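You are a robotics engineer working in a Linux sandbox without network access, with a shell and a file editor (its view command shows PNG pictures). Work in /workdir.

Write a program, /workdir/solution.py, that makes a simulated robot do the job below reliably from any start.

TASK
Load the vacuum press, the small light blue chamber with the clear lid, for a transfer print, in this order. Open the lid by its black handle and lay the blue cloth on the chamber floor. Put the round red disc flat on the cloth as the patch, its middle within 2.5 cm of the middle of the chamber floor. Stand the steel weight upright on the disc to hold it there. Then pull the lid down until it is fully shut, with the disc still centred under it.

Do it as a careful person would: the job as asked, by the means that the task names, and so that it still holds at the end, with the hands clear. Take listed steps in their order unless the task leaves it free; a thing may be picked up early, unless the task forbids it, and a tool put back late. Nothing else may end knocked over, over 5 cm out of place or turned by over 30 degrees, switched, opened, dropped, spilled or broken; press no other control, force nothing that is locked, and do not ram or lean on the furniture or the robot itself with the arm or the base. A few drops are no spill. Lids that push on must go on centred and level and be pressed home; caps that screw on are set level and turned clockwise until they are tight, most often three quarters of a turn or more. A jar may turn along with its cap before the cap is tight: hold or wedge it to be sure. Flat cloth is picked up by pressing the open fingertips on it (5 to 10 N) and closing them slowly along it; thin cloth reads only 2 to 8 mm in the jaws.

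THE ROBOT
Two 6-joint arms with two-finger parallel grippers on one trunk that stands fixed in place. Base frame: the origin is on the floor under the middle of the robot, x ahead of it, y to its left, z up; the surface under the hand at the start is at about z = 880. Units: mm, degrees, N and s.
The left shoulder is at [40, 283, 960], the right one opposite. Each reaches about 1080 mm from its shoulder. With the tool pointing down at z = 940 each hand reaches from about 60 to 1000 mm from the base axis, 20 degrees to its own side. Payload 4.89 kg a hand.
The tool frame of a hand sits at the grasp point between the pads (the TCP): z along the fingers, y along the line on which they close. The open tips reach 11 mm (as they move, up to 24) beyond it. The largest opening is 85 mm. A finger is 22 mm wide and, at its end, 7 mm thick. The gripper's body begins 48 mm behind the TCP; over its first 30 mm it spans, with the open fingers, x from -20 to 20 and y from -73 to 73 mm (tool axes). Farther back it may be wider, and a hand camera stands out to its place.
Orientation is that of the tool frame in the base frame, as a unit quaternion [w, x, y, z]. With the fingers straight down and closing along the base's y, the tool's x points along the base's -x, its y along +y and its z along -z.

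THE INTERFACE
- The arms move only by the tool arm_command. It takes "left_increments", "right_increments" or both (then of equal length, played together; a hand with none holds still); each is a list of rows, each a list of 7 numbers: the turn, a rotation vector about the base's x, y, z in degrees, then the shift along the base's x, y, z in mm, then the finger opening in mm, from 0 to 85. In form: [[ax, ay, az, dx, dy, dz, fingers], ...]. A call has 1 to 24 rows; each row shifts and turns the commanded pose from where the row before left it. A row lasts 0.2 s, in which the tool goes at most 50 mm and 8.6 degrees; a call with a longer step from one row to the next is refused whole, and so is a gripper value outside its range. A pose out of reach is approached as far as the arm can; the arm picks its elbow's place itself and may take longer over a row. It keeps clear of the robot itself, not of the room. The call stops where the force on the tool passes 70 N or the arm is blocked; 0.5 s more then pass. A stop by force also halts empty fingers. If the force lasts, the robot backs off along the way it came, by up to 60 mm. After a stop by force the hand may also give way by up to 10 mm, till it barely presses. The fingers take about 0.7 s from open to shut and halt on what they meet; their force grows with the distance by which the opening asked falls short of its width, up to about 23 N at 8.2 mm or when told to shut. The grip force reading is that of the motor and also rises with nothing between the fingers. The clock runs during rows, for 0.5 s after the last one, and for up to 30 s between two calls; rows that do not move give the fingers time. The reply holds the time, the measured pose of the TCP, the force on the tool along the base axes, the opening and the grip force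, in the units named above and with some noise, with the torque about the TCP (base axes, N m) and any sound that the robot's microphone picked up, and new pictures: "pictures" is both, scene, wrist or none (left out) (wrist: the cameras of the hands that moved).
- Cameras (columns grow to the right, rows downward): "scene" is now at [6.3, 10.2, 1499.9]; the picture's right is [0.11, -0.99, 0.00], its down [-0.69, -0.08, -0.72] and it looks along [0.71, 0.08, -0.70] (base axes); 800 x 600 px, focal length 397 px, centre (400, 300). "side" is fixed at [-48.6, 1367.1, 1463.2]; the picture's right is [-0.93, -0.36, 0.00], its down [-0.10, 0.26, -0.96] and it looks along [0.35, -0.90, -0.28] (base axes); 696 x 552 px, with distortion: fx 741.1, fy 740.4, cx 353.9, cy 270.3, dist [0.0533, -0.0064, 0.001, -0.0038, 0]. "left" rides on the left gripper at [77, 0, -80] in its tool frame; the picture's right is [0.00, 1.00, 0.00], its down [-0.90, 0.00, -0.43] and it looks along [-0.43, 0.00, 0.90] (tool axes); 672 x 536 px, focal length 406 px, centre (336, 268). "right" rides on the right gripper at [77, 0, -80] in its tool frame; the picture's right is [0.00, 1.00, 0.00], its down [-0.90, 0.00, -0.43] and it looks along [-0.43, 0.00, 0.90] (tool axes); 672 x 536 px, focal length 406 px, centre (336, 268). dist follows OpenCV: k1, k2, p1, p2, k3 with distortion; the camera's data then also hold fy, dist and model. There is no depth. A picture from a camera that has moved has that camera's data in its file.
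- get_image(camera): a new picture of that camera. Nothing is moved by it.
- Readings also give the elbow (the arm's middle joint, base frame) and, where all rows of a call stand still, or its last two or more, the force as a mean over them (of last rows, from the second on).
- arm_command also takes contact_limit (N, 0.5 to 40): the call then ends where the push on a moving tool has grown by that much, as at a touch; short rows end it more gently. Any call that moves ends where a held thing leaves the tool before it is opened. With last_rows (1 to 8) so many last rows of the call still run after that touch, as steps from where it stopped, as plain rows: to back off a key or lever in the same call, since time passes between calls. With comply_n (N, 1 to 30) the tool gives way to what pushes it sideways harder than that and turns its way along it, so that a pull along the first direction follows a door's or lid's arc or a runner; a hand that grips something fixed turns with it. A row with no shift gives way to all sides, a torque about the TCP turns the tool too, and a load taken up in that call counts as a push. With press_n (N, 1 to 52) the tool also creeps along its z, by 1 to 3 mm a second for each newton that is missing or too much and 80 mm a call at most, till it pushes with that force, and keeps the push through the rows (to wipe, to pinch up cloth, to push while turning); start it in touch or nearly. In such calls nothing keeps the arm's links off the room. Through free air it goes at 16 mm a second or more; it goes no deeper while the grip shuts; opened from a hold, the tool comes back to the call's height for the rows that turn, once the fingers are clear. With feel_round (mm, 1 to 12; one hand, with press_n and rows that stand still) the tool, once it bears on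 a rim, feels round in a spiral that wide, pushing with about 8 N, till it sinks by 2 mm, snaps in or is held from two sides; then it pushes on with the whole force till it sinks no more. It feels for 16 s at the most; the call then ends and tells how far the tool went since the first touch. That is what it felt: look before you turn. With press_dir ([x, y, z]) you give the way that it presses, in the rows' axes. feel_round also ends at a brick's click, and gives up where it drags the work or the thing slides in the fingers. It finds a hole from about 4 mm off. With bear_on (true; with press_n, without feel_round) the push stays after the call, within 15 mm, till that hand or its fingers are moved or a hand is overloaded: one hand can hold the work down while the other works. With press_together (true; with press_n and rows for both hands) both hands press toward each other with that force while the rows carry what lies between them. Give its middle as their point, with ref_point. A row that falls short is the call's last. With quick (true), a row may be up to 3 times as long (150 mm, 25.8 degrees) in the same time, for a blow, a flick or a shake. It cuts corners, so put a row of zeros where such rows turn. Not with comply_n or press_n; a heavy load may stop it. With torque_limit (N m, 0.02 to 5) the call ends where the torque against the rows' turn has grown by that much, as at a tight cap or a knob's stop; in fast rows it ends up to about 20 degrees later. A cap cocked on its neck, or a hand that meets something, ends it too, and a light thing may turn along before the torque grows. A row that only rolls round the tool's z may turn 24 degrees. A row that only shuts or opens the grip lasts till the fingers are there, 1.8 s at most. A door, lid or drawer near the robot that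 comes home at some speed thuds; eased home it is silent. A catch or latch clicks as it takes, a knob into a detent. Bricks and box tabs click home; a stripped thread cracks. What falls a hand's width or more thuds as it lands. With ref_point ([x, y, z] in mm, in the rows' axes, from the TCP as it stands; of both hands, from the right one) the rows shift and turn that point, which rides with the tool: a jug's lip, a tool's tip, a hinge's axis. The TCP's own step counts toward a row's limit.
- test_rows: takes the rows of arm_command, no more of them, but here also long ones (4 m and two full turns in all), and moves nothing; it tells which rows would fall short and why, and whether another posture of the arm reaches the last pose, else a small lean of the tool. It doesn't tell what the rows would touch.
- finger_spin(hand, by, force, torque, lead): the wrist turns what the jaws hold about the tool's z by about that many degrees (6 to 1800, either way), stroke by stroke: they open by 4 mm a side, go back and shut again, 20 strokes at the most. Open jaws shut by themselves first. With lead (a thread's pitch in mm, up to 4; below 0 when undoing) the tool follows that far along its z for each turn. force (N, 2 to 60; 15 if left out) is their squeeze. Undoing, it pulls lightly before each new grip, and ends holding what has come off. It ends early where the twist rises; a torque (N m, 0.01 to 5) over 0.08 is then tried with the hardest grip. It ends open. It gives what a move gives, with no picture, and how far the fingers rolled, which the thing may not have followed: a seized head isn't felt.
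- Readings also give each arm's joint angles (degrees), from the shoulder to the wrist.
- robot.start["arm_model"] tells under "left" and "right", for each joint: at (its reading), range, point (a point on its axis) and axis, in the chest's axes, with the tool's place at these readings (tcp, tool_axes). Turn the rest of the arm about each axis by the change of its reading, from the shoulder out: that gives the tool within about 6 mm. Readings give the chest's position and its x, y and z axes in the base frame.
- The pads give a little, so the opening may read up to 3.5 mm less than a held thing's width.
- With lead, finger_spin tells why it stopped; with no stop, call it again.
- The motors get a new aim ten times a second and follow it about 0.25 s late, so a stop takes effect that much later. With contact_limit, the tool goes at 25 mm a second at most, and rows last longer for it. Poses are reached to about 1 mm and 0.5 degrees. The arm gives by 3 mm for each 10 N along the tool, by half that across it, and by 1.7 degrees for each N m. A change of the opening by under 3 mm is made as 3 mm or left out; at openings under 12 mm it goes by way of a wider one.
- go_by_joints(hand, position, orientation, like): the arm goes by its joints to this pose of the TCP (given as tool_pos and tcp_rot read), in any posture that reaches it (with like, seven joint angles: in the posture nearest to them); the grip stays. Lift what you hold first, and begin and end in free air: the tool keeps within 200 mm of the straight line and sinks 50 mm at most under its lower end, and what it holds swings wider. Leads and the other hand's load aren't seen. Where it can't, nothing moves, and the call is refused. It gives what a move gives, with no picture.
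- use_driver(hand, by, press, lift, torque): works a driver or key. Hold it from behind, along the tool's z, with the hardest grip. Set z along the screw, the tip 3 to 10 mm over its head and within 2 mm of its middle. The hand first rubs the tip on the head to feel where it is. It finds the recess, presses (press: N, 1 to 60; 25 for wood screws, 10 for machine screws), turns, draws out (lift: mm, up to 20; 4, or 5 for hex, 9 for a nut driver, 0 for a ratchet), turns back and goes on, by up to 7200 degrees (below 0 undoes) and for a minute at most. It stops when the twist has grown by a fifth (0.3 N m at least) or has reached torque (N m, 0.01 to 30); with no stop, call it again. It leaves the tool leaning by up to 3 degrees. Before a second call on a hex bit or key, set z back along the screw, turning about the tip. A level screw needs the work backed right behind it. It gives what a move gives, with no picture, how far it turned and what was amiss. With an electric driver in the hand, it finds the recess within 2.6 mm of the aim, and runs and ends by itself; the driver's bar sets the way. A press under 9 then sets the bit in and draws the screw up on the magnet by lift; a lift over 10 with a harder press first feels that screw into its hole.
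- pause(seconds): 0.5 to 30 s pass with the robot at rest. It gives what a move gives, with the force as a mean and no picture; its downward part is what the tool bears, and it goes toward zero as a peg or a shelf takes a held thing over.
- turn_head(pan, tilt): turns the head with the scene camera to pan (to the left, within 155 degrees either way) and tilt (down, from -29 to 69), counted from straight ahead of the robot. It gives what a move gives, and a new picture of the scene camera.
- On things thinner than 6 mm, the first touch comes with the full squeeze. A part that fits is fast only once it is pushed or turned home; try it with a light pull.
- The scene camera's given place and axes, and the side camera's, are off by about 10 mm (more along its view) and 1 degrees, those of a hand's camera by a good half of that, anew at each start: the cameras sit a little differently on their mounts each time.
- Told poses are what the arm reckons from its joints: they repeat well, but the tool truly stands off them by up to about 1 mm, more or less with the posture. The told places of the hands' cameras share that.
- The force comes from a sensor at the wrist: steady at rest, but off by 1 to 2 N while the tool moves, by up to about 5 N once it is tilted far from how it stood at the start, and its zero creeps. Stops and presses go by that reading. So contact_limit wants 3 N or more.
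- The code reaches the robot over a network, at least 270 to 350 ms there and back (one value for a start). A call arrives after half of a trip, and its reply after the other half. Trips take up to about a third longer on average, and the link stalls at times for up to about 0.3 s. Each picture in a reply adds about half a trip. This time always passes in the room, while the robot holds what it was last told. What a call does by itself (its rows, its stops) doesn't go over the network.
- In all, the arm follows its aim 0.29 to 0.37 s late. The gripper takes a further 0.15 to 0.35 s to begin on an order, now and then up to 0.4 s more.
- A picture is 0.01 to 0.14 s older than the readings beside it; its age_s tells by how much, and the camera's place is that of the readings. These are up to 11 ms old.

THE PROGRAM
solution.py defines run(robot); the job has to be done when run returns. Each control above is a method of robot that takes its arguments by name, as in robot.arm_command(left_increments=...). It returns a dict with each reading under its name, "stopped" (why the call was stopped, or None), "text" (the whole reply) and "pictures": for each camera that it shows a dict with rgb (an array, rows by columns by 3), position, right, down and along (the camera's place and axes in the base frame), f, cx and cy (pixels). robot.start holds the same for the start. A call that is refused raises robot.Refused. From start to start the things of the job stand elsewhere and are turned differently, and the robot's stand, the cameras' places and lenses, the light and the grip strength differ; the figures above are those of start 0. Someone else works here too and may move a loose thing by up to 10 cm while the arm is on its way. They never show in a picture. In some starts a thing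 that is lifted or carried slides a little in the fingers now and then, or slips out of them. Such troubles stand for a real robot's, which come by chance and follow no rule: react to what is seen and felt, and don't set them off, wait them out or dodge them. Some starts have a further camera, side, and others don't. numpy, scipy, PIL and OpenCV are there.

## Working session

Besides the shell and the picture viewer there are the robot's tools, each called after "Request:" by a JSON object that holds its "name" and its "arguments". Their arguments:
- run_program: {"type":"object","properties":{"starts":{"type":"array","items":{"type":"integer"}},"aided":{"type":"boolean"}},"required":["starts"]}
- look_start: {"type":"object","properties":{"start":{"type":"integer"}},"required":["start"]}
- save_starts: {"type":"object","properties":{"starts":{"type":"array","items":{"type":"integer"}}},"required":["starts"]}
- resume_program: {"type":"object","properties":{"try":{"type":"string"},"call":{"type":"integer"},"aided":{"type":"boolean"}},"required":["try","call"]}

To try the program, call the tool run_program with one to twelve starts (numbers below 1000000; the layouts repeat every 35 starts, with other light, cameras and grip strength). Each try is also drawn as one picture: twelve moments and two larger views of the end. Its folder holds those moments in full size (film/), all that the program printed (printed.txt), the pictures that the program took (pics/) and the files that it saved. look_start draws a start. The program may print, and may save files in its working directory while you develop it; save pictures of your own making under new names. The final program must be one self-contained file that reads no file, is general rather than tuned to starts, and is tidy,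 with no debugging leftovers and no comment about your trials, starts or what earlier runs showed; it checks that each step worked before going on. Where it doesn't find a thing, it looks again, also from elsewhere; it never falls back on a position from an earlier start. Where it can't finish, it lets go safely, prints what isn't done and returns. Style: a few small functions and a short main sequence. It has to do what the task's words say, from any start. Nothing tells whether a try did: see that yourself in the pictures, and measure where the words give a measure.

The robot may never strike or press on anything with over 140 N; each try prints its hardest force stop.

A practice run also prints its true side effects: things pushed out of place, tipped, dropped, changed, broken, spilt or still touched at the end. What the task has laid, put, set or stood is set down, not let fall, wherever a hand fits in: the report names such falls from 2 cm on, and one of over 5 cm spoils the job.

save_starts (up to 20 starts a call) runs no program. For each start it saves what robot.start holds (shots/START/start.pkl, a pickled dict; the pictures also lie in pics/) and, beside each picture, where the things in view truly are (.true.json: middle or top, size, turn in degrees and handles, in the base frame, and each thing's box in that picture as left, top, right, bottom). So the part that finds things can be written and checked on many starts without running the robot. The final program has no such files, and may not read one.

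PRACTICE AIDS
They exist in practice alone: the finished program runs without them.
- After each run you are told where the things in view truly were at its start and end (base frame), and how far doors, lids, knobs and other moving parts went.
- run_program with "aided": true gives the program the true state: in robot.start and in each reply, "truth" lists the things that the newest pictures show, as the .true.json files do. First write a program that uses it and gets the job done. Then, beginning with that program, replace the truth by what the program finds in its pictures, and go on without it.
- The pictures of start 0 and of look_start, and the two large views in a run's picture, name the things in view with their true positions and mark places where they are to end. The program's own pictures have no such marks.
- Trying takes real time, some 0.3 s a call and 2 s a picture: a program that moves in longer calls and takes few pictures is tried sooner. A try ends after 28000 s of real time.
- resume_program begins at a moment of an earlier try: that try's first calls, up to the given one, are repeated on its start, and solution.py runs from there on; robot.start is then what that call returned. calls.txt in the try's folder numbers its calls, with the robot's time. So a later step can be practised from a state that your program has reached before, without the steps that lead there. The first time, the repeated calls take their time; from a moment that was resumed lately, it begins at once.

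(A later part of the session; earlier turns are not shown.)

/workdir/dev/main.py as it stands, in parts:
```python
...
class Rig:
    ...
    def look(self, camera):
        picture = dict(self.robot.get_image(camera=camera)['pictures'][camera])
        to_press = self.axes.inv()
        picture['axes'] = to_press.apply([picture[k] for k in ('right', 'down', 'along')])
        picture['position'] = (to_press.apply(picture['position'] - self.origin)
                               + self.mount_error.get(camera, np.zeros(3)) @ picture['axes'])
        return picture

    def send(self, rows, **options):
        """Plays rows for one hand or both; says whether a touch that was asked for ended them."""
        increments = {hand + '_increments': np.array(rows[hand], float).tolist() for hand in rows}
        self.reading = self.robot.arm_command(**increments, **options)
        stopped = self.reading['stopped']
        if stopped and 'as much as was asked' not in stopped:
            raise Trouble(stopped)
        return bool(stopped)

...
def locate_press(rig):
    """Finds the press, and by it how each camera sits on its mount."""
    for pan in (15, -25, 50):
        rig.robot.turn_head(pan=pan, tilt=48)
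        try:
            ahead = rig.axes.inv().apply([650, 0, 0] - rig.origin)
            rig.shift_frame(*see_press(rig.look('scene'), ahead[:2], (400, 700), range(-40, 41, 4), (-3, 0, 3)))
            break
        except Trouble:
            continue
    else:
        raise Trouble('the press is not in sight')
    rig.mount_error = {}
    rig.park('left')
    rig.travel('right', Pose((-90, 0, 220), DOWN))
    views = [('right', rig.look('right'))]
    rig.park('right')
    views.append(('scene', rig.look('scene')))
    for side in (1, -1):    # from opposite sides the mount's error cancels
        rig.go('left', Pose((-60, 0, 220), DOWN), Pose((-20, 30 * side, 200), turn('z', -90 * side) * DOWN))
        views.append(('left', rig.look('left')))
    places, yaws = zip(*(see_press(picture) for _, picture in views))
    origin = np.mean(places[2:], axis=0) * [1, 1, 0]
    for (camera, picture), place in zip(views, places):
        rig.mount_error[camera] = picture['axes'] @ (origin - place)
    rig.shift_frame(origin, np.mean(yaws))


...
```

Request:
{"name": "run_program", "arguments": {"starts": [122,123,124,125,126,127,128,129,130,131,132,133]}}

```text
start 122: the program ran to its end; ended at 306 s after 114 calls; force stops 0; side effects: none; picture: runs/047_start122/film.png
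truly, at the start (base frame, mm): vacuum chamber lid middle [566.0, 157.0, 975.0], turned to -0.0 degrees (shut 0.0, open 100.0); lens cloth middle [337.0, 162.0, 881.0], its own corners [[444.0, 65.0, 884.0], [436.0, 263.0, 881.0], [237.0, 255.0, 881.0], [246.0, 59.0, 882.0]], 100% lying open; vacuum chamber floor top [568.0, 157.0, 900.0], turned -90.0 degrees; metal disc middle [365.0, -205.0, 884.0], turned -12.0 degrees; test weight middle [370.0, 335.0, 908.0], turned -177.0 degrees; vent valve middle [568.0, -30.0, 1072.0], turned to 0.0 degrees (shut 0.0, open 90.0); vacuum pump switch middle [437.0, -30.0, 925.0], turned to 0.0 degrees (shut 0.0, open 90.0); curing oven door middle [461.0, -370.0, 1032.0], turned to 0.0 degrees (shut 0.0, open 115.0)
truly, at the end (base frame, mm): vacuum chamber lid middle [566.0, 157.0, 975.0], turned to -0.0 degrees (shut 0.0, open 100.0); lens cloth middle [598.0, 155.0, 905.0], its own corners [[494.0, 70.0, 901.0], [518.0, 247.0, 923.0], [640.0, 243.0, 907.0], [629.0, 68.0, 933.0]], 72% lying open; vacuum chamber floor top [568.0, 157.0, 900.0], turned -90.0 degrees; metal disc middle [573.0, 158.0, 905.0], turned 7.0 degrees; test weight middle [574.0, 159.0, 937.0], turned -179.0 degrees; curing oven door middle [461.0, -370.0, 1032.0], turned to 0.0 degrees (shut 0.0, open 115.0); vent valve middle [568.0, -30.0, 1072.0], turned to 0.0 degrees (shut 0.0, open 90.0); torque arm middle [518.0, 599.0, 986.0], turned to -0.0 degrees (shut 0.0, open 25.0); oven temperature dial middle [437.0, -570.0, 1050.0], turned to 0.0 degrees (shut 0.0, open 120.0); vacuum pump switch middle [437.0, -30.0, 925.0], turned to 0.0 degrees (shut 0.0, open 90.0)
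truly, parts that move: vacuum chamber lid turns from 0 (shut) to 100 (open) degrees: -0 at the start, -0 to 84.6 on the way, -0 at the end; vent valve turns from 0 (shut) to 90 (open) degrees: 0 at the start, 0 to 0 on the way, 0 at the end; vacuum pump switch turns from 0 (shut) to 90 (open) degrees: 0 at the start, 0 to 0 on the way, 0 at the end; curing oven door turns from 0 (shut) to 115 (open) degrees: 0 at the start, 0 to 0 on the way, 0 at the end; torque arm turns from 0 (shut) to 25 (open) degrees: -0 at the start, -0 to -0 on the way, -0 at the end; oven temperature dial turns from 0 (shut) to 120 (open) degrees: 0 at the start, 0 to 0 on the way, 0 at the end; torque checker zero button slides from 0 (shut) to 4 (open) mm: -0 at the start, -0 to -0 on the way, -0 at the end; torque checker power switch turns from 0 (shut) to 90 (open) degrees: -0 at the start, -0 to -0 on the way, -0 at the end
stand_weight: the weight has been moved
The press is loaded and shut.

start 123: the program ran to its end; ended at 295 s after 114 calls; force stops 0; side effects: none; picture: runs/047_start123/film.png
truly, at the start (base frame, mm): vacuum chamber lid middle [616.0, 108.0, 975.0], turned to -0.0 degrees (shut 0.0, open 100.0); lens cloth middle [387.0, 112.0, 881.0], its own corners [[494.0, 16.0, 884.0], [486.0, 213.0, 881.0], [287.0, 205.0, 881.0], [296.0, 9.0, 882.0]], 100% lying open; vacuum chamber floor top [618.0, 108.0, 900.0], turned -90.0 degrees; metal disc middle [332.0, -93.0, 884.0], turned 73.0 degrees; test weight middle [341.0, 473.0, 908.0], turned 38.0 degrees; vent valve middle [618.0, -80.0, 1072.0], turned to 0.0 degrees (shut 0.0, open 90.0); vacuum pump switch middle [487.0, -80.0, 925.0], turned to 0.0 degrees (shut 0.0, open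 90.0); curing oven door middle [512.0, -420.0, 1032.0], turned to 0.0 degrees (shut 0.0, open 115.0)
truly, at the end (base frame, mm): vacuum chamber lid middle [616.0, 108.0, 975.0], turned to -0.0 degrees (shut 0.0, open 100.0); lens cloth middle [646.0, 103.0, 905.0], its own corners [[542.0, 20.0, 901.0], [564.0, 197.0, 920.0], [696.0, 193.0, 906.0], [672.0, 18.0, 935.0]], 73% lying open; vacuum chamber floor top [618.0, 108.0, 900.0], turned -90.0 degrees; metal disc middle [623.0, 108.0, 904.0], turned 74.0 degrees; test weight middle [625.0, 108.0, 936.0], turned 41.0 degrees; curing oven door middle [512.0, -420.0, 1032.0], turned to 0.0 degrees (shut 0.0, open 115.0); vent valve middle [618.0, -80.0, 1072.0], turned to 0.0 degrees (shut 0.0, open 90.0); oven temperature dial middle [487.0, -620.0, 1050.0], turned to 0.0 degrees (shut 0.0, open 120.0); torque arm middle [568.0, 549.0, 986.0], turned to -0.0 degrees (shut 0.0, open 25.0); vacuum pump switch middle [487.0, -80.0, 925.0], turned to 0.0 degrees (shut 0.0, open 90.0)
truly, parts that move: vacuum chamber lid turns from 0 (shut) to 100 (open) degrees: -0 at the start, -0 to 84.5 on the way, -0 at the end; vent valve turns from 0 (shut) to 90 (open) degrees: 0 at the start, 0 to 0 on the way, 0 at the end; vacuum pump switch turns from 0 (shut) to 90 (open) degrees: 0 at the start, 0 to 0 on the way, 0 at the end; curing oven door turns from 0 (shut) to 115 (open) degrees: 0 at the start, 0 to 0 on the way, 0 at the end; torque arm turns from 0 (shut) to 25 (open) degrees: -0 at the start, -0 to -0 on the way, -0 at the end; oven temperature dial turns from 0 (shut) to 120 (open) degrees: 0 at the start, 0 to 0 on the way, 0 at the end; torque checker zero button slides from 0 (shut) to 4 (open) mm: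 -0 at the start, -0 to -0 on the way, -0 at the end; torque checker power switch turns from 0 (shut) to 90 (open) degrees: -0 at the start, -0 to -0 on the way, -0 at the end
lay_disc: stopped in row 8 (right hand): the held thing left the tool; the commanded pose is now the measured one
The press is loaded and shut.

start 124: the program ran to its end; ended at 517 s after 205 calls; force stops 1, the hardest at 70 N; side effects: none; picture: runs/047_start124/film.png
truly, at the start (base frame, mm): vacuum chamber lid middle [566.0, 157.0, 975.0], turned to -0.0 degrees (shut 0.0, open 100.0); lens cloth middle [337.0, 162.0, 881.0], its own corners [[444.0, 65.0, 884.0], [436.0, 263.0, 881.0], [237.0, 255.0, 881.0], [246.0, 59.0, 882.0]], 100% lying open; vacuum chamber floor top [568.0, 157.0, 900.0], turned -90.0 degrees; metal disc middle [395.0, -122.0, 884.0], turned -16.0 degrees; test weight middle [332.0, 491.0, 908.0], turned -178.0 degrees; vent valve middle [568.0, -30.0, 1072.0], turned to 0.0 degrees (shut 0.0, open 90.0); vacuum pump switch middle [437.0, -30.0, 925.0], turned to 0.0 degrees (shut 0.0, open 90.0); curing oven door middle [461.0, -370.0, 1032.0], turned to 0.0 degrees (shut 0.0, open 115.0); parts bin middle [788.0, 310.0, 1500.0], turned -90.0 degrees
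truly, at the end (base frame, mm): vacuum chamber lid middle [566.0, 157.0, 975.0], turned to -0.0 degrees (shut 0.0, open 100.0); lens cloth middle [598.0, 150.0, 905.0], its own corners [[498.0, 68.0, 907.0], [511.0, 247.0, 910.0], [646.0, 239.0, 903.0], [628.0, 68.0, 932.0]], 72% lying open; vacuum chamber floor top [568.0, 157.0, 900.0], turned -90.0 degrees; metal disc middle [571.0, 159.0, 905.0], turned -12.0 degrees; test weight middle [570.0, 159.0, 937.0], turned 149.0 degrees; curing oven door middle [461.0, -370.0, 1032.0], turned to 0.0 degrees (shut 0.0, open 115.0); vent valve middle [568.0, -30.0, 1072.0], turned to 0.0 degrees (shut 0.0, open 90.0); torque arm middle [518.0, 599.0, 986.0], turned to -0.0 degrees (shut 0.0, open 25.0); oven temperature dial middle [437.0, -570.0, 1050.0], turned to 0.0 degrees (shut 0.0, open 120.0); vacuum pump switch middle [437.0, -30.0, 925.0], turned to 0.0 degrees (shut 0.0, open 90.0)
truly, parts that move: vacuum chamber lid turns from 0 (shut) to 100 (open) degrees: -0 at the start, -0 to 84.9 on the way, -0 at the end; vent valve turns from 0 (shut) to 90 (open) degrees: 0 at the start, 0 to 0 on the way, 0 at the end; vacuum pump switch turns from 0 (shut) to 90 (open) degrees: 0 at the start, 0 to 0 on the way, 0 at the end; curing oven door turns from 0 (shut) to 115 (open) degrees: 0 at the start, 0 to 0 on the way, 0 at the end; torque arm turns from 0 (shut) to 25 (open) degrees: -0 at the start, -0 to -0 on the way, -0 at the end; oven temperature dial turns from 0 (shut) to 120 (open) degrees: 0 at the start, 0 to 0 on the way, 0 at the end; torque checker zero button slides from 0 (shut) to 4 (open) mm: -0 at the start, -0 to -0 on the way, -0 at the end; torque checker power switch turns from 0 (shut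) to 90 (open) degrees: -0 at the start, -0 to -0 on the way, -0 at the end
stand_weight: the weight has been moved
stand_weight: stopped in row 7 (left hand): the force on the tool passed its limit at 70 N (the readings are from after the stop); the commanded pose is now the measured one
stand_weight: the weight does not stand on the disc in the middle
stand_weight: stopped in row 5 (left hand): the held thing left the tool; the commanded pose is now the measured one
The press is loaded and shut.

start 125: the program ran to its end; ended at 280 s after 100 calls; force stops 0; side effects: none; picture: runs/047_start125/film.png
truly, at the start (base frame, mm): vacuum chamber lid middle [566.0, 108.0, 975.0], turned to -0.0 degrees (shut 0.0, open 100.0); lens cloth middle [337.0, 112.0, 881.0], its own corners [[444.0, 15.0, 884.0], [436.0, 213.0, 881.0], [237.0, 205.0, 881.0], [246.0, 9.0, 882.0]], 100% lying open; vacuum chamber floor top [568.0, 108.0, 900.0], turned -90.0 degrees; metal disc middle [334.0, -110.0, 884.0], turned -135.0 degrees; test weight middle [411.0, 317.0, 908.0], turned -67.0 degrees; vent valve middle [568.0, -80.0, 1072.0], turned to 0.0 degrees (shut 0.0, open 90.0); vacuum pump switch middle [437.0, -80.0, 925.0], turned to 0.0 degrees (shut 0.0, open 90.0); curing oven door middle [461.0, -420.0, 1032.0], turned to 0.0 degrees (shut 0.0, open 115.0)
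truly, at the end (base frame, mm): vacuum chamber lid middle [566.0, 108.0, 975.0], turned to -0.0 degrees (shut 0.0, open 100.0); lens cloth middle [596.0, 103.0, 904.0], its own corners [[494.0, 19.0, 902.0], [510.0, 197.0, 917.0], [641.0, 195.0, 909.0], [627.0, 18.0, 933.0]], 74% lying open; vacuum chamber floor top [568.0, 108.0, 900.0], turned -90.0 degrees; metal disc middle [569.0, 109.0, 905.0], turned -134.0 degrees; test weight middle [570.0, 109.0, 937.0], turned -66.0 degrees; curing oven door middle [461.0, -420.0, 1032.0], turned to 0.0 degrees (shut 0.0, open 115.0); vent valve middle [568.0, -80.0, 1072.0], turned to 0.0 degrees (shut 0.0, open 90.0); oven temperature dial middle [437.0, -620.0, 1050.0], turned to 0.0 degrees (shut 0.0, open 120.0); torque arm middle [518.0, 549.0, 986.0], turned to -0.0 degrees (shut 0.0, open 25.0); vacuum pump switch middle [437.0, -80.0, 925.0], turned to 0.0 degrees (shut 0.0, open 90.0)
truly, parts that move: vacuum chamber lid turns from 0 (shut) to 100 (open) degrees: -0 at the start, -0 to 83.7 on the way, -0 at the end; vent valve turns from 0 (shut) to 90 (open) degrees: 0 at the start, 0 to 0 on the way, 0 at the end; vacuum pump switch turns from 0 (shut) to 90 (open) degrees: 0 at the start, 0 to 0 on the way, 0 at the end; curing oven door turns from 0 (shut) to 115 (open) degrees: 0 at the start, 0 to 0 on the way, 0 at the end; torque arm turns from 0 (shut) to 25 (open) degrees: -0 at the start, -0 to -0 on the way, -0 at the end; oven temperature dial turns from 0 (shut) to 120 (open) degrees: 0 at the start, 0 to 0 on the way, 0 at the end; torque checker zero button slides from 0 (shut) to 4 (open) mm: -0 at the start, -0 to -0 on the way, -0 at the end; torque checker power switch turns from 0 (shut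) to 90 (open) degrees: -0 at the start, -0 to -0 on the way, -0 at the end
The press is loaded and shut.

start 126: the program ran to its end; ended at 301 s after 115 calls; force stops 0; side effects: none; picture: runs/047_start126/film.png
truly, at the start (base frame, mm): vacuum chamber lid middle [566.0, 157.0, 975.0], turned to -0.0 degrees (shut 0.0, open 100.0); lens cloth middle [337.0, 162.0, 881.0], its own corners [[444.0, 65.0, 884.0], [436.0, 263.0, 881.0], [237.0, 255.0, 881.0], [246.0, 59.0, 882.0]], 100% lying open; vacuum chamber floor top [568.0, 157.0, 900.0], turned -90.0 degrees; metal disc middle [301.0, -120.0, 884.0], turned 156.0 degrees; test weight middle [446.0, 450.0, 908.0], turned 35.0 degrees; vent valve middle [568.0, -30.0, 1072.0], turned to 0.0 degrees (shut 0.0, open 90.0); vacuum pump switch middle [437.0, -30.0, 925.0], turned to 0.0 degrees (shut 0.0, open 90.0); curing oven door middle [461.0, -370.0, 1032.0], turned to 0.0 degrees (shut 0.0, open 115.0)
truly, at the end (base frame, mm): vacuum chamber lid middle [566.0, 157.0, 975.0], turned to -0.0 degrees (shut 0.0, open 100.0); lens cloth middle [597.0, 148.0, 905.0], its own corners [[495.0, 71.0, 901.0], [515.0, 247.0, 910.0], [636.0, 238.0, 903.0], [624.0, 69.0, 940.0]], 71% lying open; vacuum chamber floor top [568.0, 157.0, 900.0], turned -90.0 degrees; metal disc middle [570.0, 158.0, 904.0], turned 154.0 degrees; test weight middle [571.0, 157.0, 936.0], turned 32.0 degrees; curing oven door middle [461.0, -370.0, 1032.0], turned to 0.0 degrees (shut 0.0, open 115.0); vent valve middle [568.0, -30.0, 1072.0], turned to 0.0 degrees (shut 0.0, open 90.0); oven temperature dial middle [437.0, -570.0, 1050.0], turned to 0.0 degrees (shut 0.0, open 120.0); torque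 arm middle [518.0, 599.0, 986.0], turned to -0.0 degrees (shut 0.0, open 25.0); vacuum pump switch middle [437.0, -30.0, 925.0], turned to 0.0 degrees (shut 0.0, open 90.0)
truly, parts that move: vacuum chamber lid turns from 0 (shut) to 100 (open) degrees: -0 at the start, -0 to 83.4 on the way, -0 at the end; vent valve turns from 0 (shut) to 90 (open) degrees: 0 at the start, 0 to 0 on the way, 0 at the end; vacuum pump switch turns from 0 (shut) to 90 (open) degrees: 0 at the start, 0 to 0 on the way, 0 at the end; curing oven door turns from 0 (shut) to 115 (open) degrees: 0 at the start, 0 to 0 on the way, 0 at the end; torque arm turns from 0 (shut) to 25 (open) degrees: -0 at the start, -0 to -0 on the way, -0 at the end; oven temperature dial turns from 0 (shut) to 120 (open) degrees: 0 at the start, 0 to 0 on the way, 0 at the end; torque checker zero button slides from 0 (shut) to 4 (open) mm: -0 at the start, -0 to -0 on the way, -0 at the end; torque checker power switch turns from 0 (shut) to 90 (open) degrees: -0 at the start, -0 to -0 on the way, -0 at the end
The press is loaded and shut.

start 127: the program ran to its end; ended at 318 s after 122 calls; force stops 0; side effects: none; picture: runs/047_start127/film.png
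truly, at the start (base frame, mm): vacuum chamber lid middle [566.0, 157.0, 975.0], turned to -0.0 degrees (shut 0.0, open 100.0); lens cloth middle [337.0, 162.0, 881.0], its own corners [[444.0, 65.0, 884.0], [436.0, 263.0, 881.0], [237.0, 255.0, 881.0], [246.0, 59.0, 882.0]], 100% lying open; vacuum chamber floor top [568.0, 157.0, 900.0], turned -90.0 degrees; metal disc middle [347.0, -37.0, 884.0], turned -99.0 degrees; test weight middle [318.0, 464.0, 908.0], turned -105.0 degrees; vent valve middle [568.0, -30.0, 1072.0], turned to 0.0 degrees (shut 0.0, open 90.0); vacuum pump switch middle [437.0, -30.0, 925.0], turned to 0.0 degrees (shut 0.0, open 90.0); curing oven door middle [461.0, -370.0, 1032.0], turned to 0.0 degrees (shut 0.0, open 115.0)
truly, at the end (base frame, mm): vacuum chamber lid middle [566.0, 157.0, 975.0], turned to -0.0 degrees (shut 0.0, open 100.0); lens cloth middle [596.0, 149.0, 905.0], its own corners [[493.0, 72.0, 901.0], [511.0, 247.0, 911.0], [646.0, 239.0, 906.0], [621.0, 69.0, 936.0]], 73% lying open; vacuum chamber floor top [568.0, 157.0, 900.0], turned -90.0 degrees; metal disc middle [571.0, 158.0, 904.0], turned -98.0 degrees; test weight middle [572.0, 158.0, 936.0], turned -105.0 degrees; curing oven door middle [461.0, -370.0, 1032.0], turned to 0.0 degrees (shut 0.0, open 115.0); vent valve middle [568.0, -30.0, 1072.0], turned to 0.0 degrees (shut 0.0, open 90.0); oven temperature dial middle [437.0, -570.0, 1050.0], turned to 0.0 degrees (shut 0.0, open 120.0); torque arm middle [518.0, 599.0, 986.0], turned to -0.0 degrees (shut 0.0, open 25.0); vacuum pump switch middle [437.0, -30.0, 925.0], turned to 0.0 degrees (shut 0.0, open 90.0)
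truly, parts that move: vacuum chamber lid turns from 0 (shut) to 100 (open) degrees: -0 at the start, -0 to 83 on the way, -0 at the end; vent valve turns from 0 (shut) to 90 (open) degrees: 0 at the start, 0 to 0 on the way, 0 at the end; vacuum pump switch turns from 0 (shut) to 90 (open) degrees: 0 at the start, 0 to 0 on the way, 0 at the end; curing oven door turns from 0 (shut) to 115 (open) degrees: 0 at the start, 0 to 0 on the way, 0 at the end; torque arm turns from 0 (shut) to 25 (open) degrees: -0 at the start, -0 to -0 on the way, -0 at the end; oven temperature dial turns from 0 (shut) to 120 (open) degrees: 0 at the start, 0 to 0 on the way, 0 at the end; torque checker zero button slides from 0 (shut) to 4 (open) mm: -0 at the start, -0 to -0 on the way, -0 at the end; torque checker power switch turns from 0 (shut) to 90 (open) degrees: -0 at the start, -0 to -0 on the way, -0 at the end
lay_disc: the disc has been moved
The press is loaded and shut.

start 128: the program ran to its end; ended at 299 s after 113 calls; force stops 0; side effects: none; picture: runs/047_start128/film.png
truly, at the start (base frame, mm): vacuum chamber lid middle [566.0, 157.0, 975.0], turned to -0.0 degrees (shut 0.0, open 100.0); lens cloth middle [337.0, 162.0, 881.0], its own corners [[444.0, 65.0, 884.0], [436.0, 263.0, 881.0], [237.0, 255.0, 881.0], [246.0, 59.0, 882.0]], 100% lying open; vacuum chamber floor top [568.0, 157.0, 900.0], turned -90.0 degrees; metal disc middle [416.0, -235.0, 884.0], turned -89.0 degrees; test weight middle [293.0, 361.0, 908.0], turned 72.0 degrees; vent valve middle [568.0, -30.0, 1072.0], turned to 0.0 degrees (shut 0.0, open 90.0); curing oven door middle [461.0, -370.0, 1032.0], turned to 0.0 degrees (shut 0.0, open 115.0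); vacuum pump switch middle [437.0, -30.0, 925.0], turned to 0.0 degrees (shut 0.0, open 90.0); parts bin middle [788.0, 310.0, 1500.0], turned -90.0 degrees
truly, at the end (base frame, mm): vacuum chamber lid middle [566.0, 157.0, 975.0], turned to -0.0 degrees (shut 0.0, open 100.0); lens cloth middle [596.0, 152.0, 904.0], its own corners [[497.0, 68.0, 905.0], [506.0, 247.0, 902.0], [638.0, 244.0, 909.0], [627.0, 68.0, 932.0]], 73% lying open; vacuum chamber floor top [568.0, 157.0, 900.0], turned -90.0 degrees; metal disc middle [566.0, 156.0, 905.0], turned -86.0 degrees; test weight middle [568.0, 155.0, 937.0], turned 72.0 degrees; curing oven door middle [461.0, -370.0, 1032.0], turned to 0.0 degrees (shut 0.0, open 115.0); vent valve middle [568.0, -30.0, 1072.0], turned to 0.0 degrees (shut 0.0, open 90.0); oven temperature dial middle [437.0, -570.0, 1050.0], turned to 0.0 degrees (shut 0.0, open 120.0); torque arm middle [518.0, 599.0, 986.0], turned to -0.0 degrees (shut 0.0, open 25.0); vacuum pump switch middle [437.0, -30.0, 925.0], turned to 0.0 degrees (shut 0.0, open 90.0)
truly, parts that move: vacuum chamber lid turns from 0 (shut) to 100 (open) degrees: -0 at the start, -0 to 83.7 on the way, -0 at the end; vent valve turns from 0 (shut) to 90 (open) degrees: 0 at the start, 0 to 0 on the way, 0 at the end; curing oven door turns from 0 (shut) to 115 (open) degrees: 0 at the start, 0 to 0 on the way, 0 at the end; vacuum pump switch turns from 0 (shut) to 90 (open) degrees: 0 at the start, 0 to 0 on the way, 0 at the end; torque arm turns from 0 (shut) to 25 (open) degrees: -0 at the start, -0 to -0 on the way, -0 at the end; oven temperature dial turns from 0 (shut) to 120 (open) degrees: 0 at the start, 0 to 0 on the way, 0 at the end; torque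 checker zero button slides from 0 (shut) to 4 (open) mm: -0 at the start, -0 to -0 on the way, -0 at the end; torque checker power switch turns from 0 (shut) to 90 (open) degrees: -0 at the start, -0 to -0 on the way, -0 at the end
The press is loaded and shut.

start 129: the program ran to its end; ended at 286 s after 101 calls; force stops 0; side effects: none; picture: runs/047_start129/film.png
truly, at the start (base frame, mm): vacuum chamber lid middle [616.0, 158.0, 975.0], turned to -0.0 degrees (shut 0.0, open 100.0); lens cloth middle [387.0, 162.0, 881.0], its own corners [[494.0, 66.0, 884.0], [486.0, 263.0, 881.0], [287.0, 255.0, 881.0], [296.0, 59.0, 882.0]], 100% lying open; vacuum chamber floor top [618.0, 158.0, 900.0], turned -90.0 degrees; metal disc middle [390.0, 7.0, 884.0], turned -68.0 degrees; test weight middle [344.0, 610.0, 908.0], turned -80.0 degrees; vent valve middle [618.0, -30.0, 1072.0], turned to 0.0 degrees (shut 0.0, open 90.0); curing oven door middle [512.0, -370.0, 1032.0], turned to 0.0 degrees (shut 0.0, open 115.0); vacuum pump switch middle [487.0, -30.0, 925.0], turned to 0.0 degrees (shut 0.0, open 90.0)
truly, at the end (base frame, mm): vacuum chamber lid middle [616.0, 158.0, 975.0], turned to -0.0 degrees (shut 0.0, open 100.0); lens cloth middle [645.0, 153.0, 905.0], its own corners [[543.0, 73.0, 901.0], [560.0, 247.0, 915.0], [694.0, 243.0, 906.0], [667.0, 69.0, 931.0]], 73% lying open; vacuum chamber floor top [618.0, 158.0, 900.0], turned -90.0 degrees; metal disc middle [619.0, 159.0, 905.0], turned -63.0 degrees; test weight middle [620.0, 159.0, 937.0], turned -80.0 degrees; curing oven door middle [512.0, -370.0, 1032.0], turned to 0.0 degrees (shut 0.0, open 115.0); vent valve middle [618.0, -30.0, 1072.0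], turned to 0.0 degrees (shut 0.0, open 90.0); oven temperature dial middle [487.0, -570.0, 1050.0], turned to 0.0 degrees (shut 0.0, open 120.0); torque arm middle [568.0, 599.0, 986.0], turned to -0.0 degrees (shut 0.0, open 25.0); vacuum pump switch middle [487.0, -30.0, 925.0], turned to 0.0 degrees (shut 0.0, open 90.0)
truly, parts that move: vacuum chamber lid turns from 0 (shut) to 100 (open) degrees: -0 at the start, -0 to 83.7 on the way, -0 at the end; vent valve turns from 0 (shut) to 90 (open) degrees: 0 at the start, 0 to 0 on the way, 0 at the end; curing oven door turns from 0 (shut) to 115 (open) degrees: 0 at the start, 0 to 0 on the way, 0 at the end; vacuum pump switch turns from 0 (shut) to 90 (open) degrees: 0 at the start, 0 to 0 on the way, 0 at the end; torque arm turns from 0 (shut) to 25 (open) degrees: -0 at the start, -0 to -0 on the way, -0 at the end; oven temperature dial turns from 0 (shut) to 120 (open) degrees: 0 at the start, 0 to 0 on the way, 0 at the end; torque checker zero button slides from 0 (shut) to 4 (open) mm: -0 at the start, -0 to -0 on the way, -0 at the end; torque checker power switch turns from 0 (shut) to 90 (open) degrees: -0 at the start, -0 to -0 on the way, -0 at the end
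The press is loaded and shut.

start 130: the program ran to its end; ended at 316 s after 116 calls; force stops 0; side effects: none; picture: runs/047_start130/film.png
truly, at the start (base frame, mm): vacuum chamber lid middle [566.0, 207.0, 975.0], turned to -0.0 degrees (shut 0.0, open 100.0); lens cloth middle [337.0, 212.0, 881.0], its own corners [[444.0, 115.0, 884.0], [436.0, 313.0, 881.0], [237.0, 305.0, 881.0], [246.0, 109.0, 882.0]], 100% lying open; vacuum chamber floor top [568.0, 207.0, 900.0], turned -90.0 degrees; metal disc middle [275.0, 73.0, 884.0], turned 142.0 degrees; test weight middle [360.0, 684.0, 908.0], turned 70.0 degrees; vent valve middle [568.0, 20.0, 1072.0], turned to 0.0 degrees (shut 0.0, open 90.0); vacuum pump switch middle [437.0, 20.0, 925.0], turned to 0.0 degrees (shut 0.0, open 90.0); curing oven door middle [461.0, -320.0, 1032.0], turned to 0.0 degrees (shut 0.0, open 115.0)
truly, at the end (base frame, mm): vacuum chamber lid middle [566.0, 207.0, 975.0], turned to -0.0 degrees (shut 0.0, open 100.0); lens cloth middle [596.0, 200.0, 905.0], its own corners [[495.0, 118.0, 913.0], [510.0, 297.0, 902.0], [638.0, 293.0, 905.0], [625.0, 119.0, 935.0]], 71% lying open; vacuum chamber floor top [568.0, 207.0, 900.0], turned -90.0 degrees; metal disc middle [570.0, 206.0, 904.0], turned 140.0 degrees; test weight middle [570.0, 205.0, 936.0], turned 70.0 degrees; curing oven door middle [461.0, -320.0, 1032.0], turned to 0.0 degrees (shut 0.0, open 115.0); vent valve middle [568.0, 20.0, 1072.0], turned to 0.0 degrees (shut 0.0, open 90.0); oven temperature dial middle [437.0, -520.0, 1050.0], turned to 0.0 degrees (shut 0.0, open 120.0); torque arm middle [518.0, 649.0, 986.0], turned to -0.0 degrees (shut 0.0, open 25.0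); vacuum pump switch middle [437.0, 20.0, 925.0], turned to 0.0 degrees (shut 0.0, open 90.0)
truly, parts that move: vacuum chamber lid turns from 0 (shut) to 100 (open) degrees: -0 at the start, -0 to 84.7 on the way, -0 at the end; vent valve turns from 0 (shut) to 90 (open) degrees: 0 at the start, 0 to 0 on the way, 0 at the end; vacuum pump switch turns from 0 (shut) to 90 (open) degrees: 0 at the start, 0 to 0 on the way, 0 at the end; curing oven door turns from 0 (shut) to 115 (open) degrees: 0 at the start, 0 to 0 on the way, 0 at the end; torque arm turns from 0 (shut) to 25 (open) degrees: -0 at the start, -0 to -0 on the way, -0 at the end; oven temperature dial turns from 0 (shut) to 120 (open) degrees: 0 at the start, 0 to 0 on the way, 0 at the end; torque checker zero button slides from 0 (shut) to 4 (open) mm: -0 at the start, -0 to -0 on the way, -0 at the end; torque checker power switch turns from 0 (shut) to 90 (open) degrees: -0 at the start, -0 to -0 on the way, -0 at the end
The press is loaded and shut.

start 131: the program ran to its end; ended at 280 s after 101 calls; force stops 0; side effects: none; picture: runs/047_start131/film.png
truly, at the start (base frame, mm): vacuum chamber lid middle [616.0, 108.0, 975.0], turned to -0.0 degrees (shut 0.0, open 100.0); lens cloth middle [387.0, 112.0, 881.0], its own corners [[494.0, 15.0, 884.0], [486.0, 213.0, 881.0], [287.0, 205.0, 881.0], [296.0, 9.0, 882.0]], 100% lying open; vacuum chamber floor top [618.0, 108.0, 900.0], turned -90.0 degrees; metal disc middle [339.0, -101.0, 884.0], turned -170.0 degrees; test weight middle [335.0, 355.0, 908.0], turned 163.0 degrees; vent valve middle [618.0, -80.0, 1072.0], turned to 0.0 degrees (shut 0.0, open 90.0); vacuum pump switch middle [487.0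, -80.0, 925.0], turned to 0.0 degrees (shut 0.0, open 90.0); curing oven door middle [511.0, -420.0, 1032.0], turned to 0.0 degrees (shut 0.0, open 115.0)
truly, at the end (base frame, mm): vacuum chamber lid middle [616.0, 108.0, 975.0], turned to -0.0 degrees (shut 0.0, open 100.0); lens cloth middle [647.0, 101.0, 905.0], its own corners [[550.0, 18.0, 915.0], [559.0, 197.0, 902.0], [690.0, 194.0, 904.0], [681.0, 18.0, 932.0]], 72% lying open; vacuum chamber floor top [618.0, 108.0, 900.0], turned -90.0 degrees; metal disc middle [620.0, 106.0, 905.0], turned -171.0 degrees; test weight middle [619.0, 105.0, 937.0], turned 164.0 degrees; curing oven door middle [511.0, -420.0, 1032.0], turned to 0.0 degrees (shut 0.0, open 115.0); vent valve middle [618.0, -80.0, 1072.0], turned to 0.0 degrees (shut 0.0, open 90.0); oven temperature dial middle [487.0, -620.0, 1050.0], turned to 0.0 degrees (shut 0.0, open 120.0); torque arm middle [568.0, 549.0, 986.0], turned to -0.0 degrees (shut 0.0, open 25.0); vacuum pump switch middle [487.0, -80.0, 925.0], turned to 0.0 degrees (shut 0.0, open 90.0)
truly, parts that move: vacuum chamber lid turns from 0 (shut) to 100 (open) degrees: -0 at the start, -0 to 84.5 on the way, -0 at the end; vent valve turns from 0 (shut) to 90 (open) degrees: 0 at the start, 0 to 0 on the way, 0 at the end; vacuum pump switch turns from 0 (shut) to 90 (open) degrees: 0 at the start, 0 to 0 on the way, 0 at the end; curing oven door turns from 0 (shut) to 115 (open) degrees: 0 at the start, 0 to 0 on the way, 0 at the end; torque arm turns from 0 (shut) to 25 (open) degrees: -0 at the start, -0 to -0 on the way, -0 at the end; torque checker zero button slides from 0 (shut) to 4 (open) mm: -0 at the start, -0 to -0 on the way, -0 at the end; torque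 checker power switch turns from 0 (shut) to 90 (open) degrees: -0 at the start, -0 to -0 on the way, -0 at the end; oven temperature dial turns from 0 (shut) to 120 (open) degrees: 0 at the start, 0 to 0 on the way, 0 at the end
The press is loaded and shut.

start 132: the program ran to its end; ended at 299 s after 113 calls; force stops 0; side effects: none; picture: runs/047_start132/film.png
truly, at the start (base frame, mm): vacuum chamber lid middle [566.0, 157.0, 975.0], turned to -0.0 degrees (shut 0.0, open 100.0); lens cloth middle [337.0, 162.0, 881.0], its own corners [[444.0, 65.0, 884.0], [436.0, 263.0, 881.0], [237.0, 255.0, 881.0], [246.0, 59.0, 882.0]], 100% lying open; vacuum chamber floor top [568.0, 157.0, 900.0], turned -90.0 degrees; metal disc middle [376.0, -259.0, 884.0], turned -8.0 degrees; test weight middle [336.0, 390.0, 908.0], turned -147.0 degrees; vent valve middle [568.0, -30.0, 1072.0], turned to 0.0 degrees (shut 0.0, open 90.0); curing oven door middle [461.0, -370.0, 1032.0], turned to 0.0 degrees (shut 0.0, open 115.0); vacuum pump switch middle [437.0, -30.0, 925.0], turned to 0.0 degrees (shut 0.0, open 90.0); parts bin middle [788.0, 310.0, 1500.0], turned -90.0 degrees
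truly, at the end (base frame, mm): vacuum chamber lid middle [566.0, 157.0, 975.0], turned to -0.0 degrees (shut 0.0, open 100.0); lens cloth middle [595.0, 157.0, 905.0], its own corners [[491.0, 71.0, 901.0], [516.0, 247.0, 925.0], [644.0, 246.0, 906.0], [629.0, 68.0, 933.0]], 73% lying open; vacuum chamber floor top [568.0, 157.0, 900.0], turned -90.0 degrees; metal disc middle [566.0, 158.0, 904.0], turned -9.0 degrees; test weight middle [565.0, 158.0, 936.0], turned -147.0 degrees; curing oven door middle [461.0, -370.0, 1032.0], turned to 0.0 degrees (shut 0.0, open 115.0); vent valve middle [568.0, -30.0, 1072.0], turned to 0.0 degrees (shut 0.0, open 90.0); torque arm middle [518.0, 599.0, 986.0], turned to -0.0 degrees (shut 0.0, open 25.0); oven temperature dial middle [437.0, -570.0, 1050.0], turned to 0.0 degrees (shut 0.0, open 120.0); vacuum pump switch middle [437.0, -30.0, 925.0], turned to 0.0 degrees (shut 0.0, open 90.0)
truly, parts that move: vacuum chamber lid turns from 0 (shut) to 100 (open) degrees: -0 at the start, -0 to 83.9 on the way, -0 at the end; vent valve turns from 0 (shut) to 90 (open) degrees: 0 at the start, 0 to 0 on the way, 0 at the end; curing oven door turns from 0 (shut) to 115 (open) degrees: 0 at the start, 0 to 0 on the way, 0 at the end; vacuum pump switch turns from 0 (shut) to 90 (open) degrees: 0 at the start, 0 to 0 on the way, 0 at the end; torque arm turns from 0 (shut) to 25 (open) degrees: -0 at the start, -0 to -0 on the way, -0 at the end; oven temperature dial turns from 0 (shut) to 120 (open) degrees: 0 at the start, 0 to 0 on the way, 0 at the end; torque checker zero button slides from 0 (shut) to 4 (open) mm: -0 at the start, -0 to -0 on the way, -0 at the end; torque checker power switch turns from 0 (shut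) to 90 (open) degrees: -0 at the start, -0 to -0 on the way, -0 at the end
The press is loaded and shut.

start 133: the program ran to its end; ended at 313 s after 117 calls; force stops 0; side effects: none; picture: runs/047_start133/film.png
truly, at the start (base frame, mm): vacuum chamber lid middle [566.0, 157.0, 975.0], turned to -0.0 degrees (shut 0.0, open 100.0); lens cloth middle [337.0, 162.0, 881.0], its own corners [[444.0, 65.0, 884.0], [436.0, 263.0, 881.0], [237.0, 255.0, 881.0], [246.0, 59.0, 882.0]], 100% lying open; vacuum chamber floor top [568.0, 157.0, 900.0], turned -90.0 degrees; metal disc middle [361.0, -279.0, 884.0], turned -88.0 degrees; test weight middle [437.0, 585.0, 908.0], turned 141.0 degrees; vent valve middle [568.0, -30.0, 1072.0], turned to 0.0 degrees (shut 0.0, open 90.0); curing oven door middle [461.0, -370.0, 1032.0], turned to 0.0 degrees (shut 0.0, open 115.0); vacuum pump switch middle [437.0, -30.0, 925.0], turned to 0.0 degrees (shut 0.0, open 90.0)
truly, at the end (base frame, mm): vacuum chamber lid middle [566.0, 157.0, 975.0], turned to -0.0 degrees (shut 0.0, open 100.0); lens cloth middle [596.0, 154.0, 905.0], its own corners [[493.0, 70.0, 901.0], [514.0, 247.0, 919.0], [636.0, 243.0, 908.0], [629.0, 68.0, 934.0]], 72% lying open; vacuum chamber floor top [568.0, 157.0, 900.0], turned -90.0 degrees; metal disc middle [573.0, 156.0, 905.0], turned -85.0 degrees; test weight middle [573.0, 157.0, 937.0], turned 140.0 degrees; curing oven door middle [461.0, -370.0, 1032.0], turned to 0.0 degrees (shut 0.0, open 115.0); vent valve middle [568.0, -30.0, 1072.0], turned to 0.0 degrees (shut 0.0, open 90.0); oven temperature dial middle [437.0, -570.0, 1050.0], turned to 0.0 degrees (shut 0.0, open 120.0); torque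 arm middle [518.0, 599.0, 986.0], turned to -0.0 degrees (shut 0.0, open 25.0); vacuum pump switch middle [437.0, -30.0, 925.0], turned to 0.0 degrees (shut 0.0, open 90.0)
truly, parts that move: vacuum chamber lid turns from 0 (shut) to 100 (open) degrees: -0 at the start, -0 to 83.8 on the way, -0 at the end; vent valve turns from 0 (shut) to 90 (open) degrees: 0 at the start, 0 to 0 on the way, 0 at the end; curing oven door turns from 0 (shut) to 115 (open) degrees: 0 at the start, 0 to 0 on the way, 0 at the end; vacuum pump switch turns from 0 (shut) to 90 (open) degrees: 0 at the start, 0 to 0 on the way, 0 at the end; torque arm turns from 0 (shut) to 25 (open) degrees: -0 at the start, -0 to -0 on the way, -0 at the end; oven temperature dial turns from 0 (shut) to 120 (open) degrees: 0 at the start, 0 to 0 on the way, 0 at the end; torque checker zero button slides from 0 (shut) to 4 (open) mm: -0 at the start, -0 to -0 on the way, -0 at the end; torque checker power switch turns from 0 (shut) to 90 (open) degrees: -0 at the start, -0 to -0 on the way, -0 at the end
The press is loaded and shut.
```

```bash
cd /workdir; cmp solution.py dev/main.py && cmp solution.py runs/047_start124/solution.py && echo same; sed -n 68,175p runs/047_start124/calls.txt | sed 's/arm_command/arm/; s/get_image/IMG/; s/turn_head/head/; s/ s / /' | paste - - - - - - - - -; ls runs/047_start124/pics/*.png | xargs -n1 basename | tr '\n' ' '; ls runs/047_start124/film
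```

```text
same
68 173.6 IMG	69 175.8 arm	70 177.3 arm	71 177.6 IMG	72 179.8 arm	73 182.2 arm	74 187.9 arm	75 190.6 arm	76 192.2 arm
77 193.9 arm	78 199.2 arm	79 203.5 arm	80 203.9 IMG	81 204.5 IMG	82 209.1 arm	83 210.4 head	84 210.9 IMG	85 214.5 arm
86 214.8 IMG	87 218.8 arm	88 220.7 arm	89 221.0 IMG	90 222.7 arm	91 225.8 arm	92 230.1 arm	93 230.5 IMG	94 235.1 arm
95 236.5 head	96 237.0 IMG	97 240.5 arm	98 240.9 IMG	99 245.1 arm	100 246.4 arm	101 246.8 IMG	102 250.6 arm	103 252.9 arm
104 255.1 arm	105 256.6 arm	106 258.1 arm	107 260.4 arm	108 262.6 arm	109 266.1 arm	110 270.5 arm	111 270.8 IMG	112 275.4 arm
113 276.7 head	114 277.2 IMG	115 280.8 arm	116 281.1 IMG	117 285.3 arm	118 287.2 arm	119 287.5 IMG	120 291.4 arm	121 293.7 arm
122 298.8 arm	123 300.3 arm	124 302.0 arm	125 303.7 arm	126 307.6 arm	127 308.0 IMG	128 314.5 arm	129 318.8 arm	130 319.1 IMG
131 323.8 arm	132 325.1 head	133 325.6 IMG	134 330.3 arm	135 330.7 IMG	136 336.7 arm	137 338.2 arm	138 341.7 arm	139 344.0 arm
140 345.7 arm	141 346.9 arm	142 351.2 arm	143 355.5 arm	144 355.8 IMG	145 360.4 arm	146 361.8 head	147 362.3 IMG	148 367.0 arm
149 367.4 IMG	150 373.4 arm	151 374.7 arm	152 378.2 arm	153 380.5 arm	154 385.2 arm	155 388.1 arm	156 389.8 arm	157 391.5 arm
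158 394.8 arm	159 396.2 head	160 396.7 IMG	161 401.4 arm	162 401.7 IMG	163 402.3 IMG	164 406.5 arm	165 408.0 arm	166 409.9 arm
167 412.2 arm	168 413.8 arm	169 416.3 arm	170 417.9 arm	171 419.6 arm	172 423.6 arm	173 423.9 IMG	174 428.6 arm	175 429.9 head
000_left.png 000_right.png 000_scene.png 000_side.png 001_scene.png 002_scene.png 006_right.png 009_scene.png 012_left.png 016_left.png 022_left.png 033_left.png 037_scene.png 038_scene.png 040_left.png 044_right.png 068_left.png 070_scene.png 071_scene.png 073_right.png 077_right.png 084_scene.png 085_scene.png 087_right.png 088_right.png 091_right.png 103_left.png 104_left.png 106_scene.png 107_scene.png 109_left.png 112_left.png 117_left.png 120_scene.png 121_scene.png 123_left.png 126_left.png 138_left.png 140_scene.png 141_scene.png 143_left.png 146_left.png 155_left.png 159_left.png 161_scene.png 162_scene.png 164_left.png 174_left.png 176_scene.png 177_scene.png 179_left.png 190_scene.png 191_scene.png 193_left.png 194_left.png 205_left.png 207_scene.png 208_scene.png 210_left.png 213_left.png 222_left.png 225_left.png 235_left.png 239_left.png 00_0s.png
01_20s.png
02_64s.png
03_113s.png
04_155s.png
05_204s.png
06_237s.png
07_314s.png
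08_362s.png
09_418s.png
10_454s.png
11_517s.png
```

View /workdir/runs/047_start124/film.png

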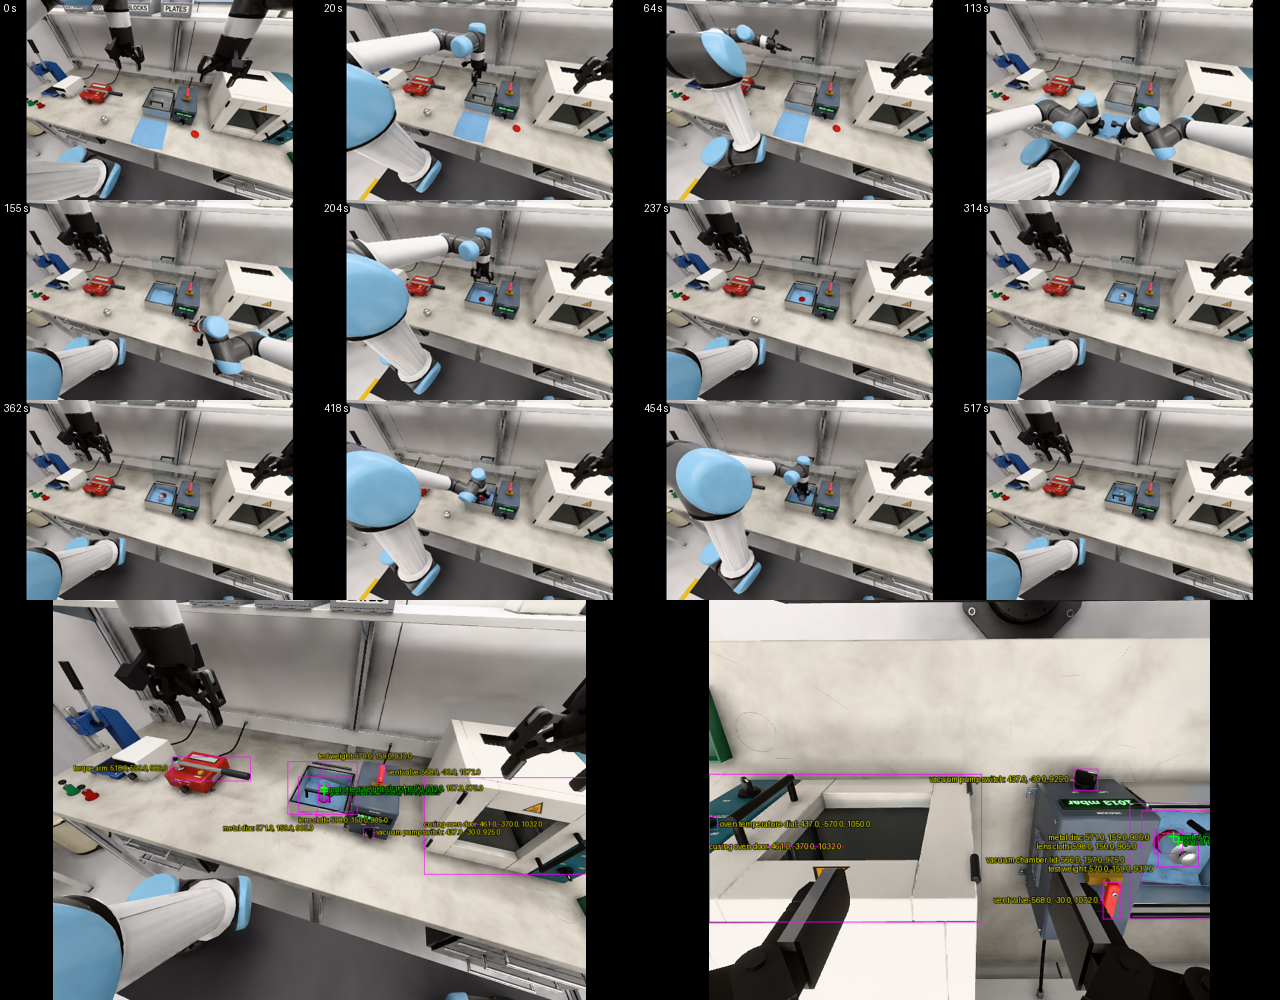

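```bash
cd /workdir; cmp dev/main.py solution.py && echo same; wc -l solution.py; ls runs | tail -15; ls runs/047_start124; cat runs/047_start124/printed.txt; sed -n 95,150p runs/047_start124/calls.txt | cut -c1-260
```

```text
same
783 solution.py
044_start4
045_start6
046_start1
047_start122
047_start123
047_start124
047_start125
047_start126
047_start127
047_start128
047_start129
047_start130
047_start131
047_start132
047_start133
calls.txt
film
film.png
pics
printed.txt
solution.py
stand_weight: the weight has been moved
stand_weight: stopped in row 7 (left hand): the force on the tool passed its limit at 70 N (the readings are from after the stop); the commanded pose is now the measured one
stand_weight: the weight does not stand on the disc in the middle
stand_weight: stopped in row 5 (left hand): the held thing left the tool; the commanded pose is now the measured one
The press is loaded and shut.
95 236.5 s turn_head
96 237.0 s get_image
97 240.5 s arm_command
98 240.9 s get_image
99 245.1 s arm_command
100 246.4 s arm_command
101 246.8 s get_image
102 250.6 s arm_command
103 252.9 s arm_command
104 255.1 s arm_command
105 256.6 s arm_command
106 258.1 s arm_command
107 260.4 s arm_command
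108 262.6 s arm_command
109 266.1 s arm_command
110 270.5 s arm_command
111 270.8 s get_image
112 275.4 s arm_command
113 276.7 s turn_head
114 277.2 s get_image
115 280.8 s arm_command
116 281.1 s get_image
117 285.3 s arm_command
118 287.2 s arm_command
119 287.5 s get_image
120 291.4 s arm_command
121 293.7 s arm_command
122 298.8 s arm_command
123 300.3 s arm_command
124 302.0 s arm_command
125 303.7 s arm_command
126 307.6 s arm_command
127 308.0 s get_image
128 314.5 s arm_command
129 318.8 s arm_command
130 319.1 s get_image
131 323.8 s arm_command
132 325.1 s turn_head
133 325.6 s get_image
134 330.3 s arm_command
135 330.7 s get_image
136 336.7 s arm_command
137 338.2 s arm_command
138 341.7 s arm_command
139 344.0 s arm_command
140 345.7 s arm_command
141 346.9 s arm_command
142 351.2 s arm_command
143 355.5 s arm_command
144 355.8 s get_image
145 360.4 s arm_command
146 361.8 s turn_head
147 362.3 s get_image
148 367.0 s arm_command
149 367.4 s get_image
150 373.4 s arm_command
```

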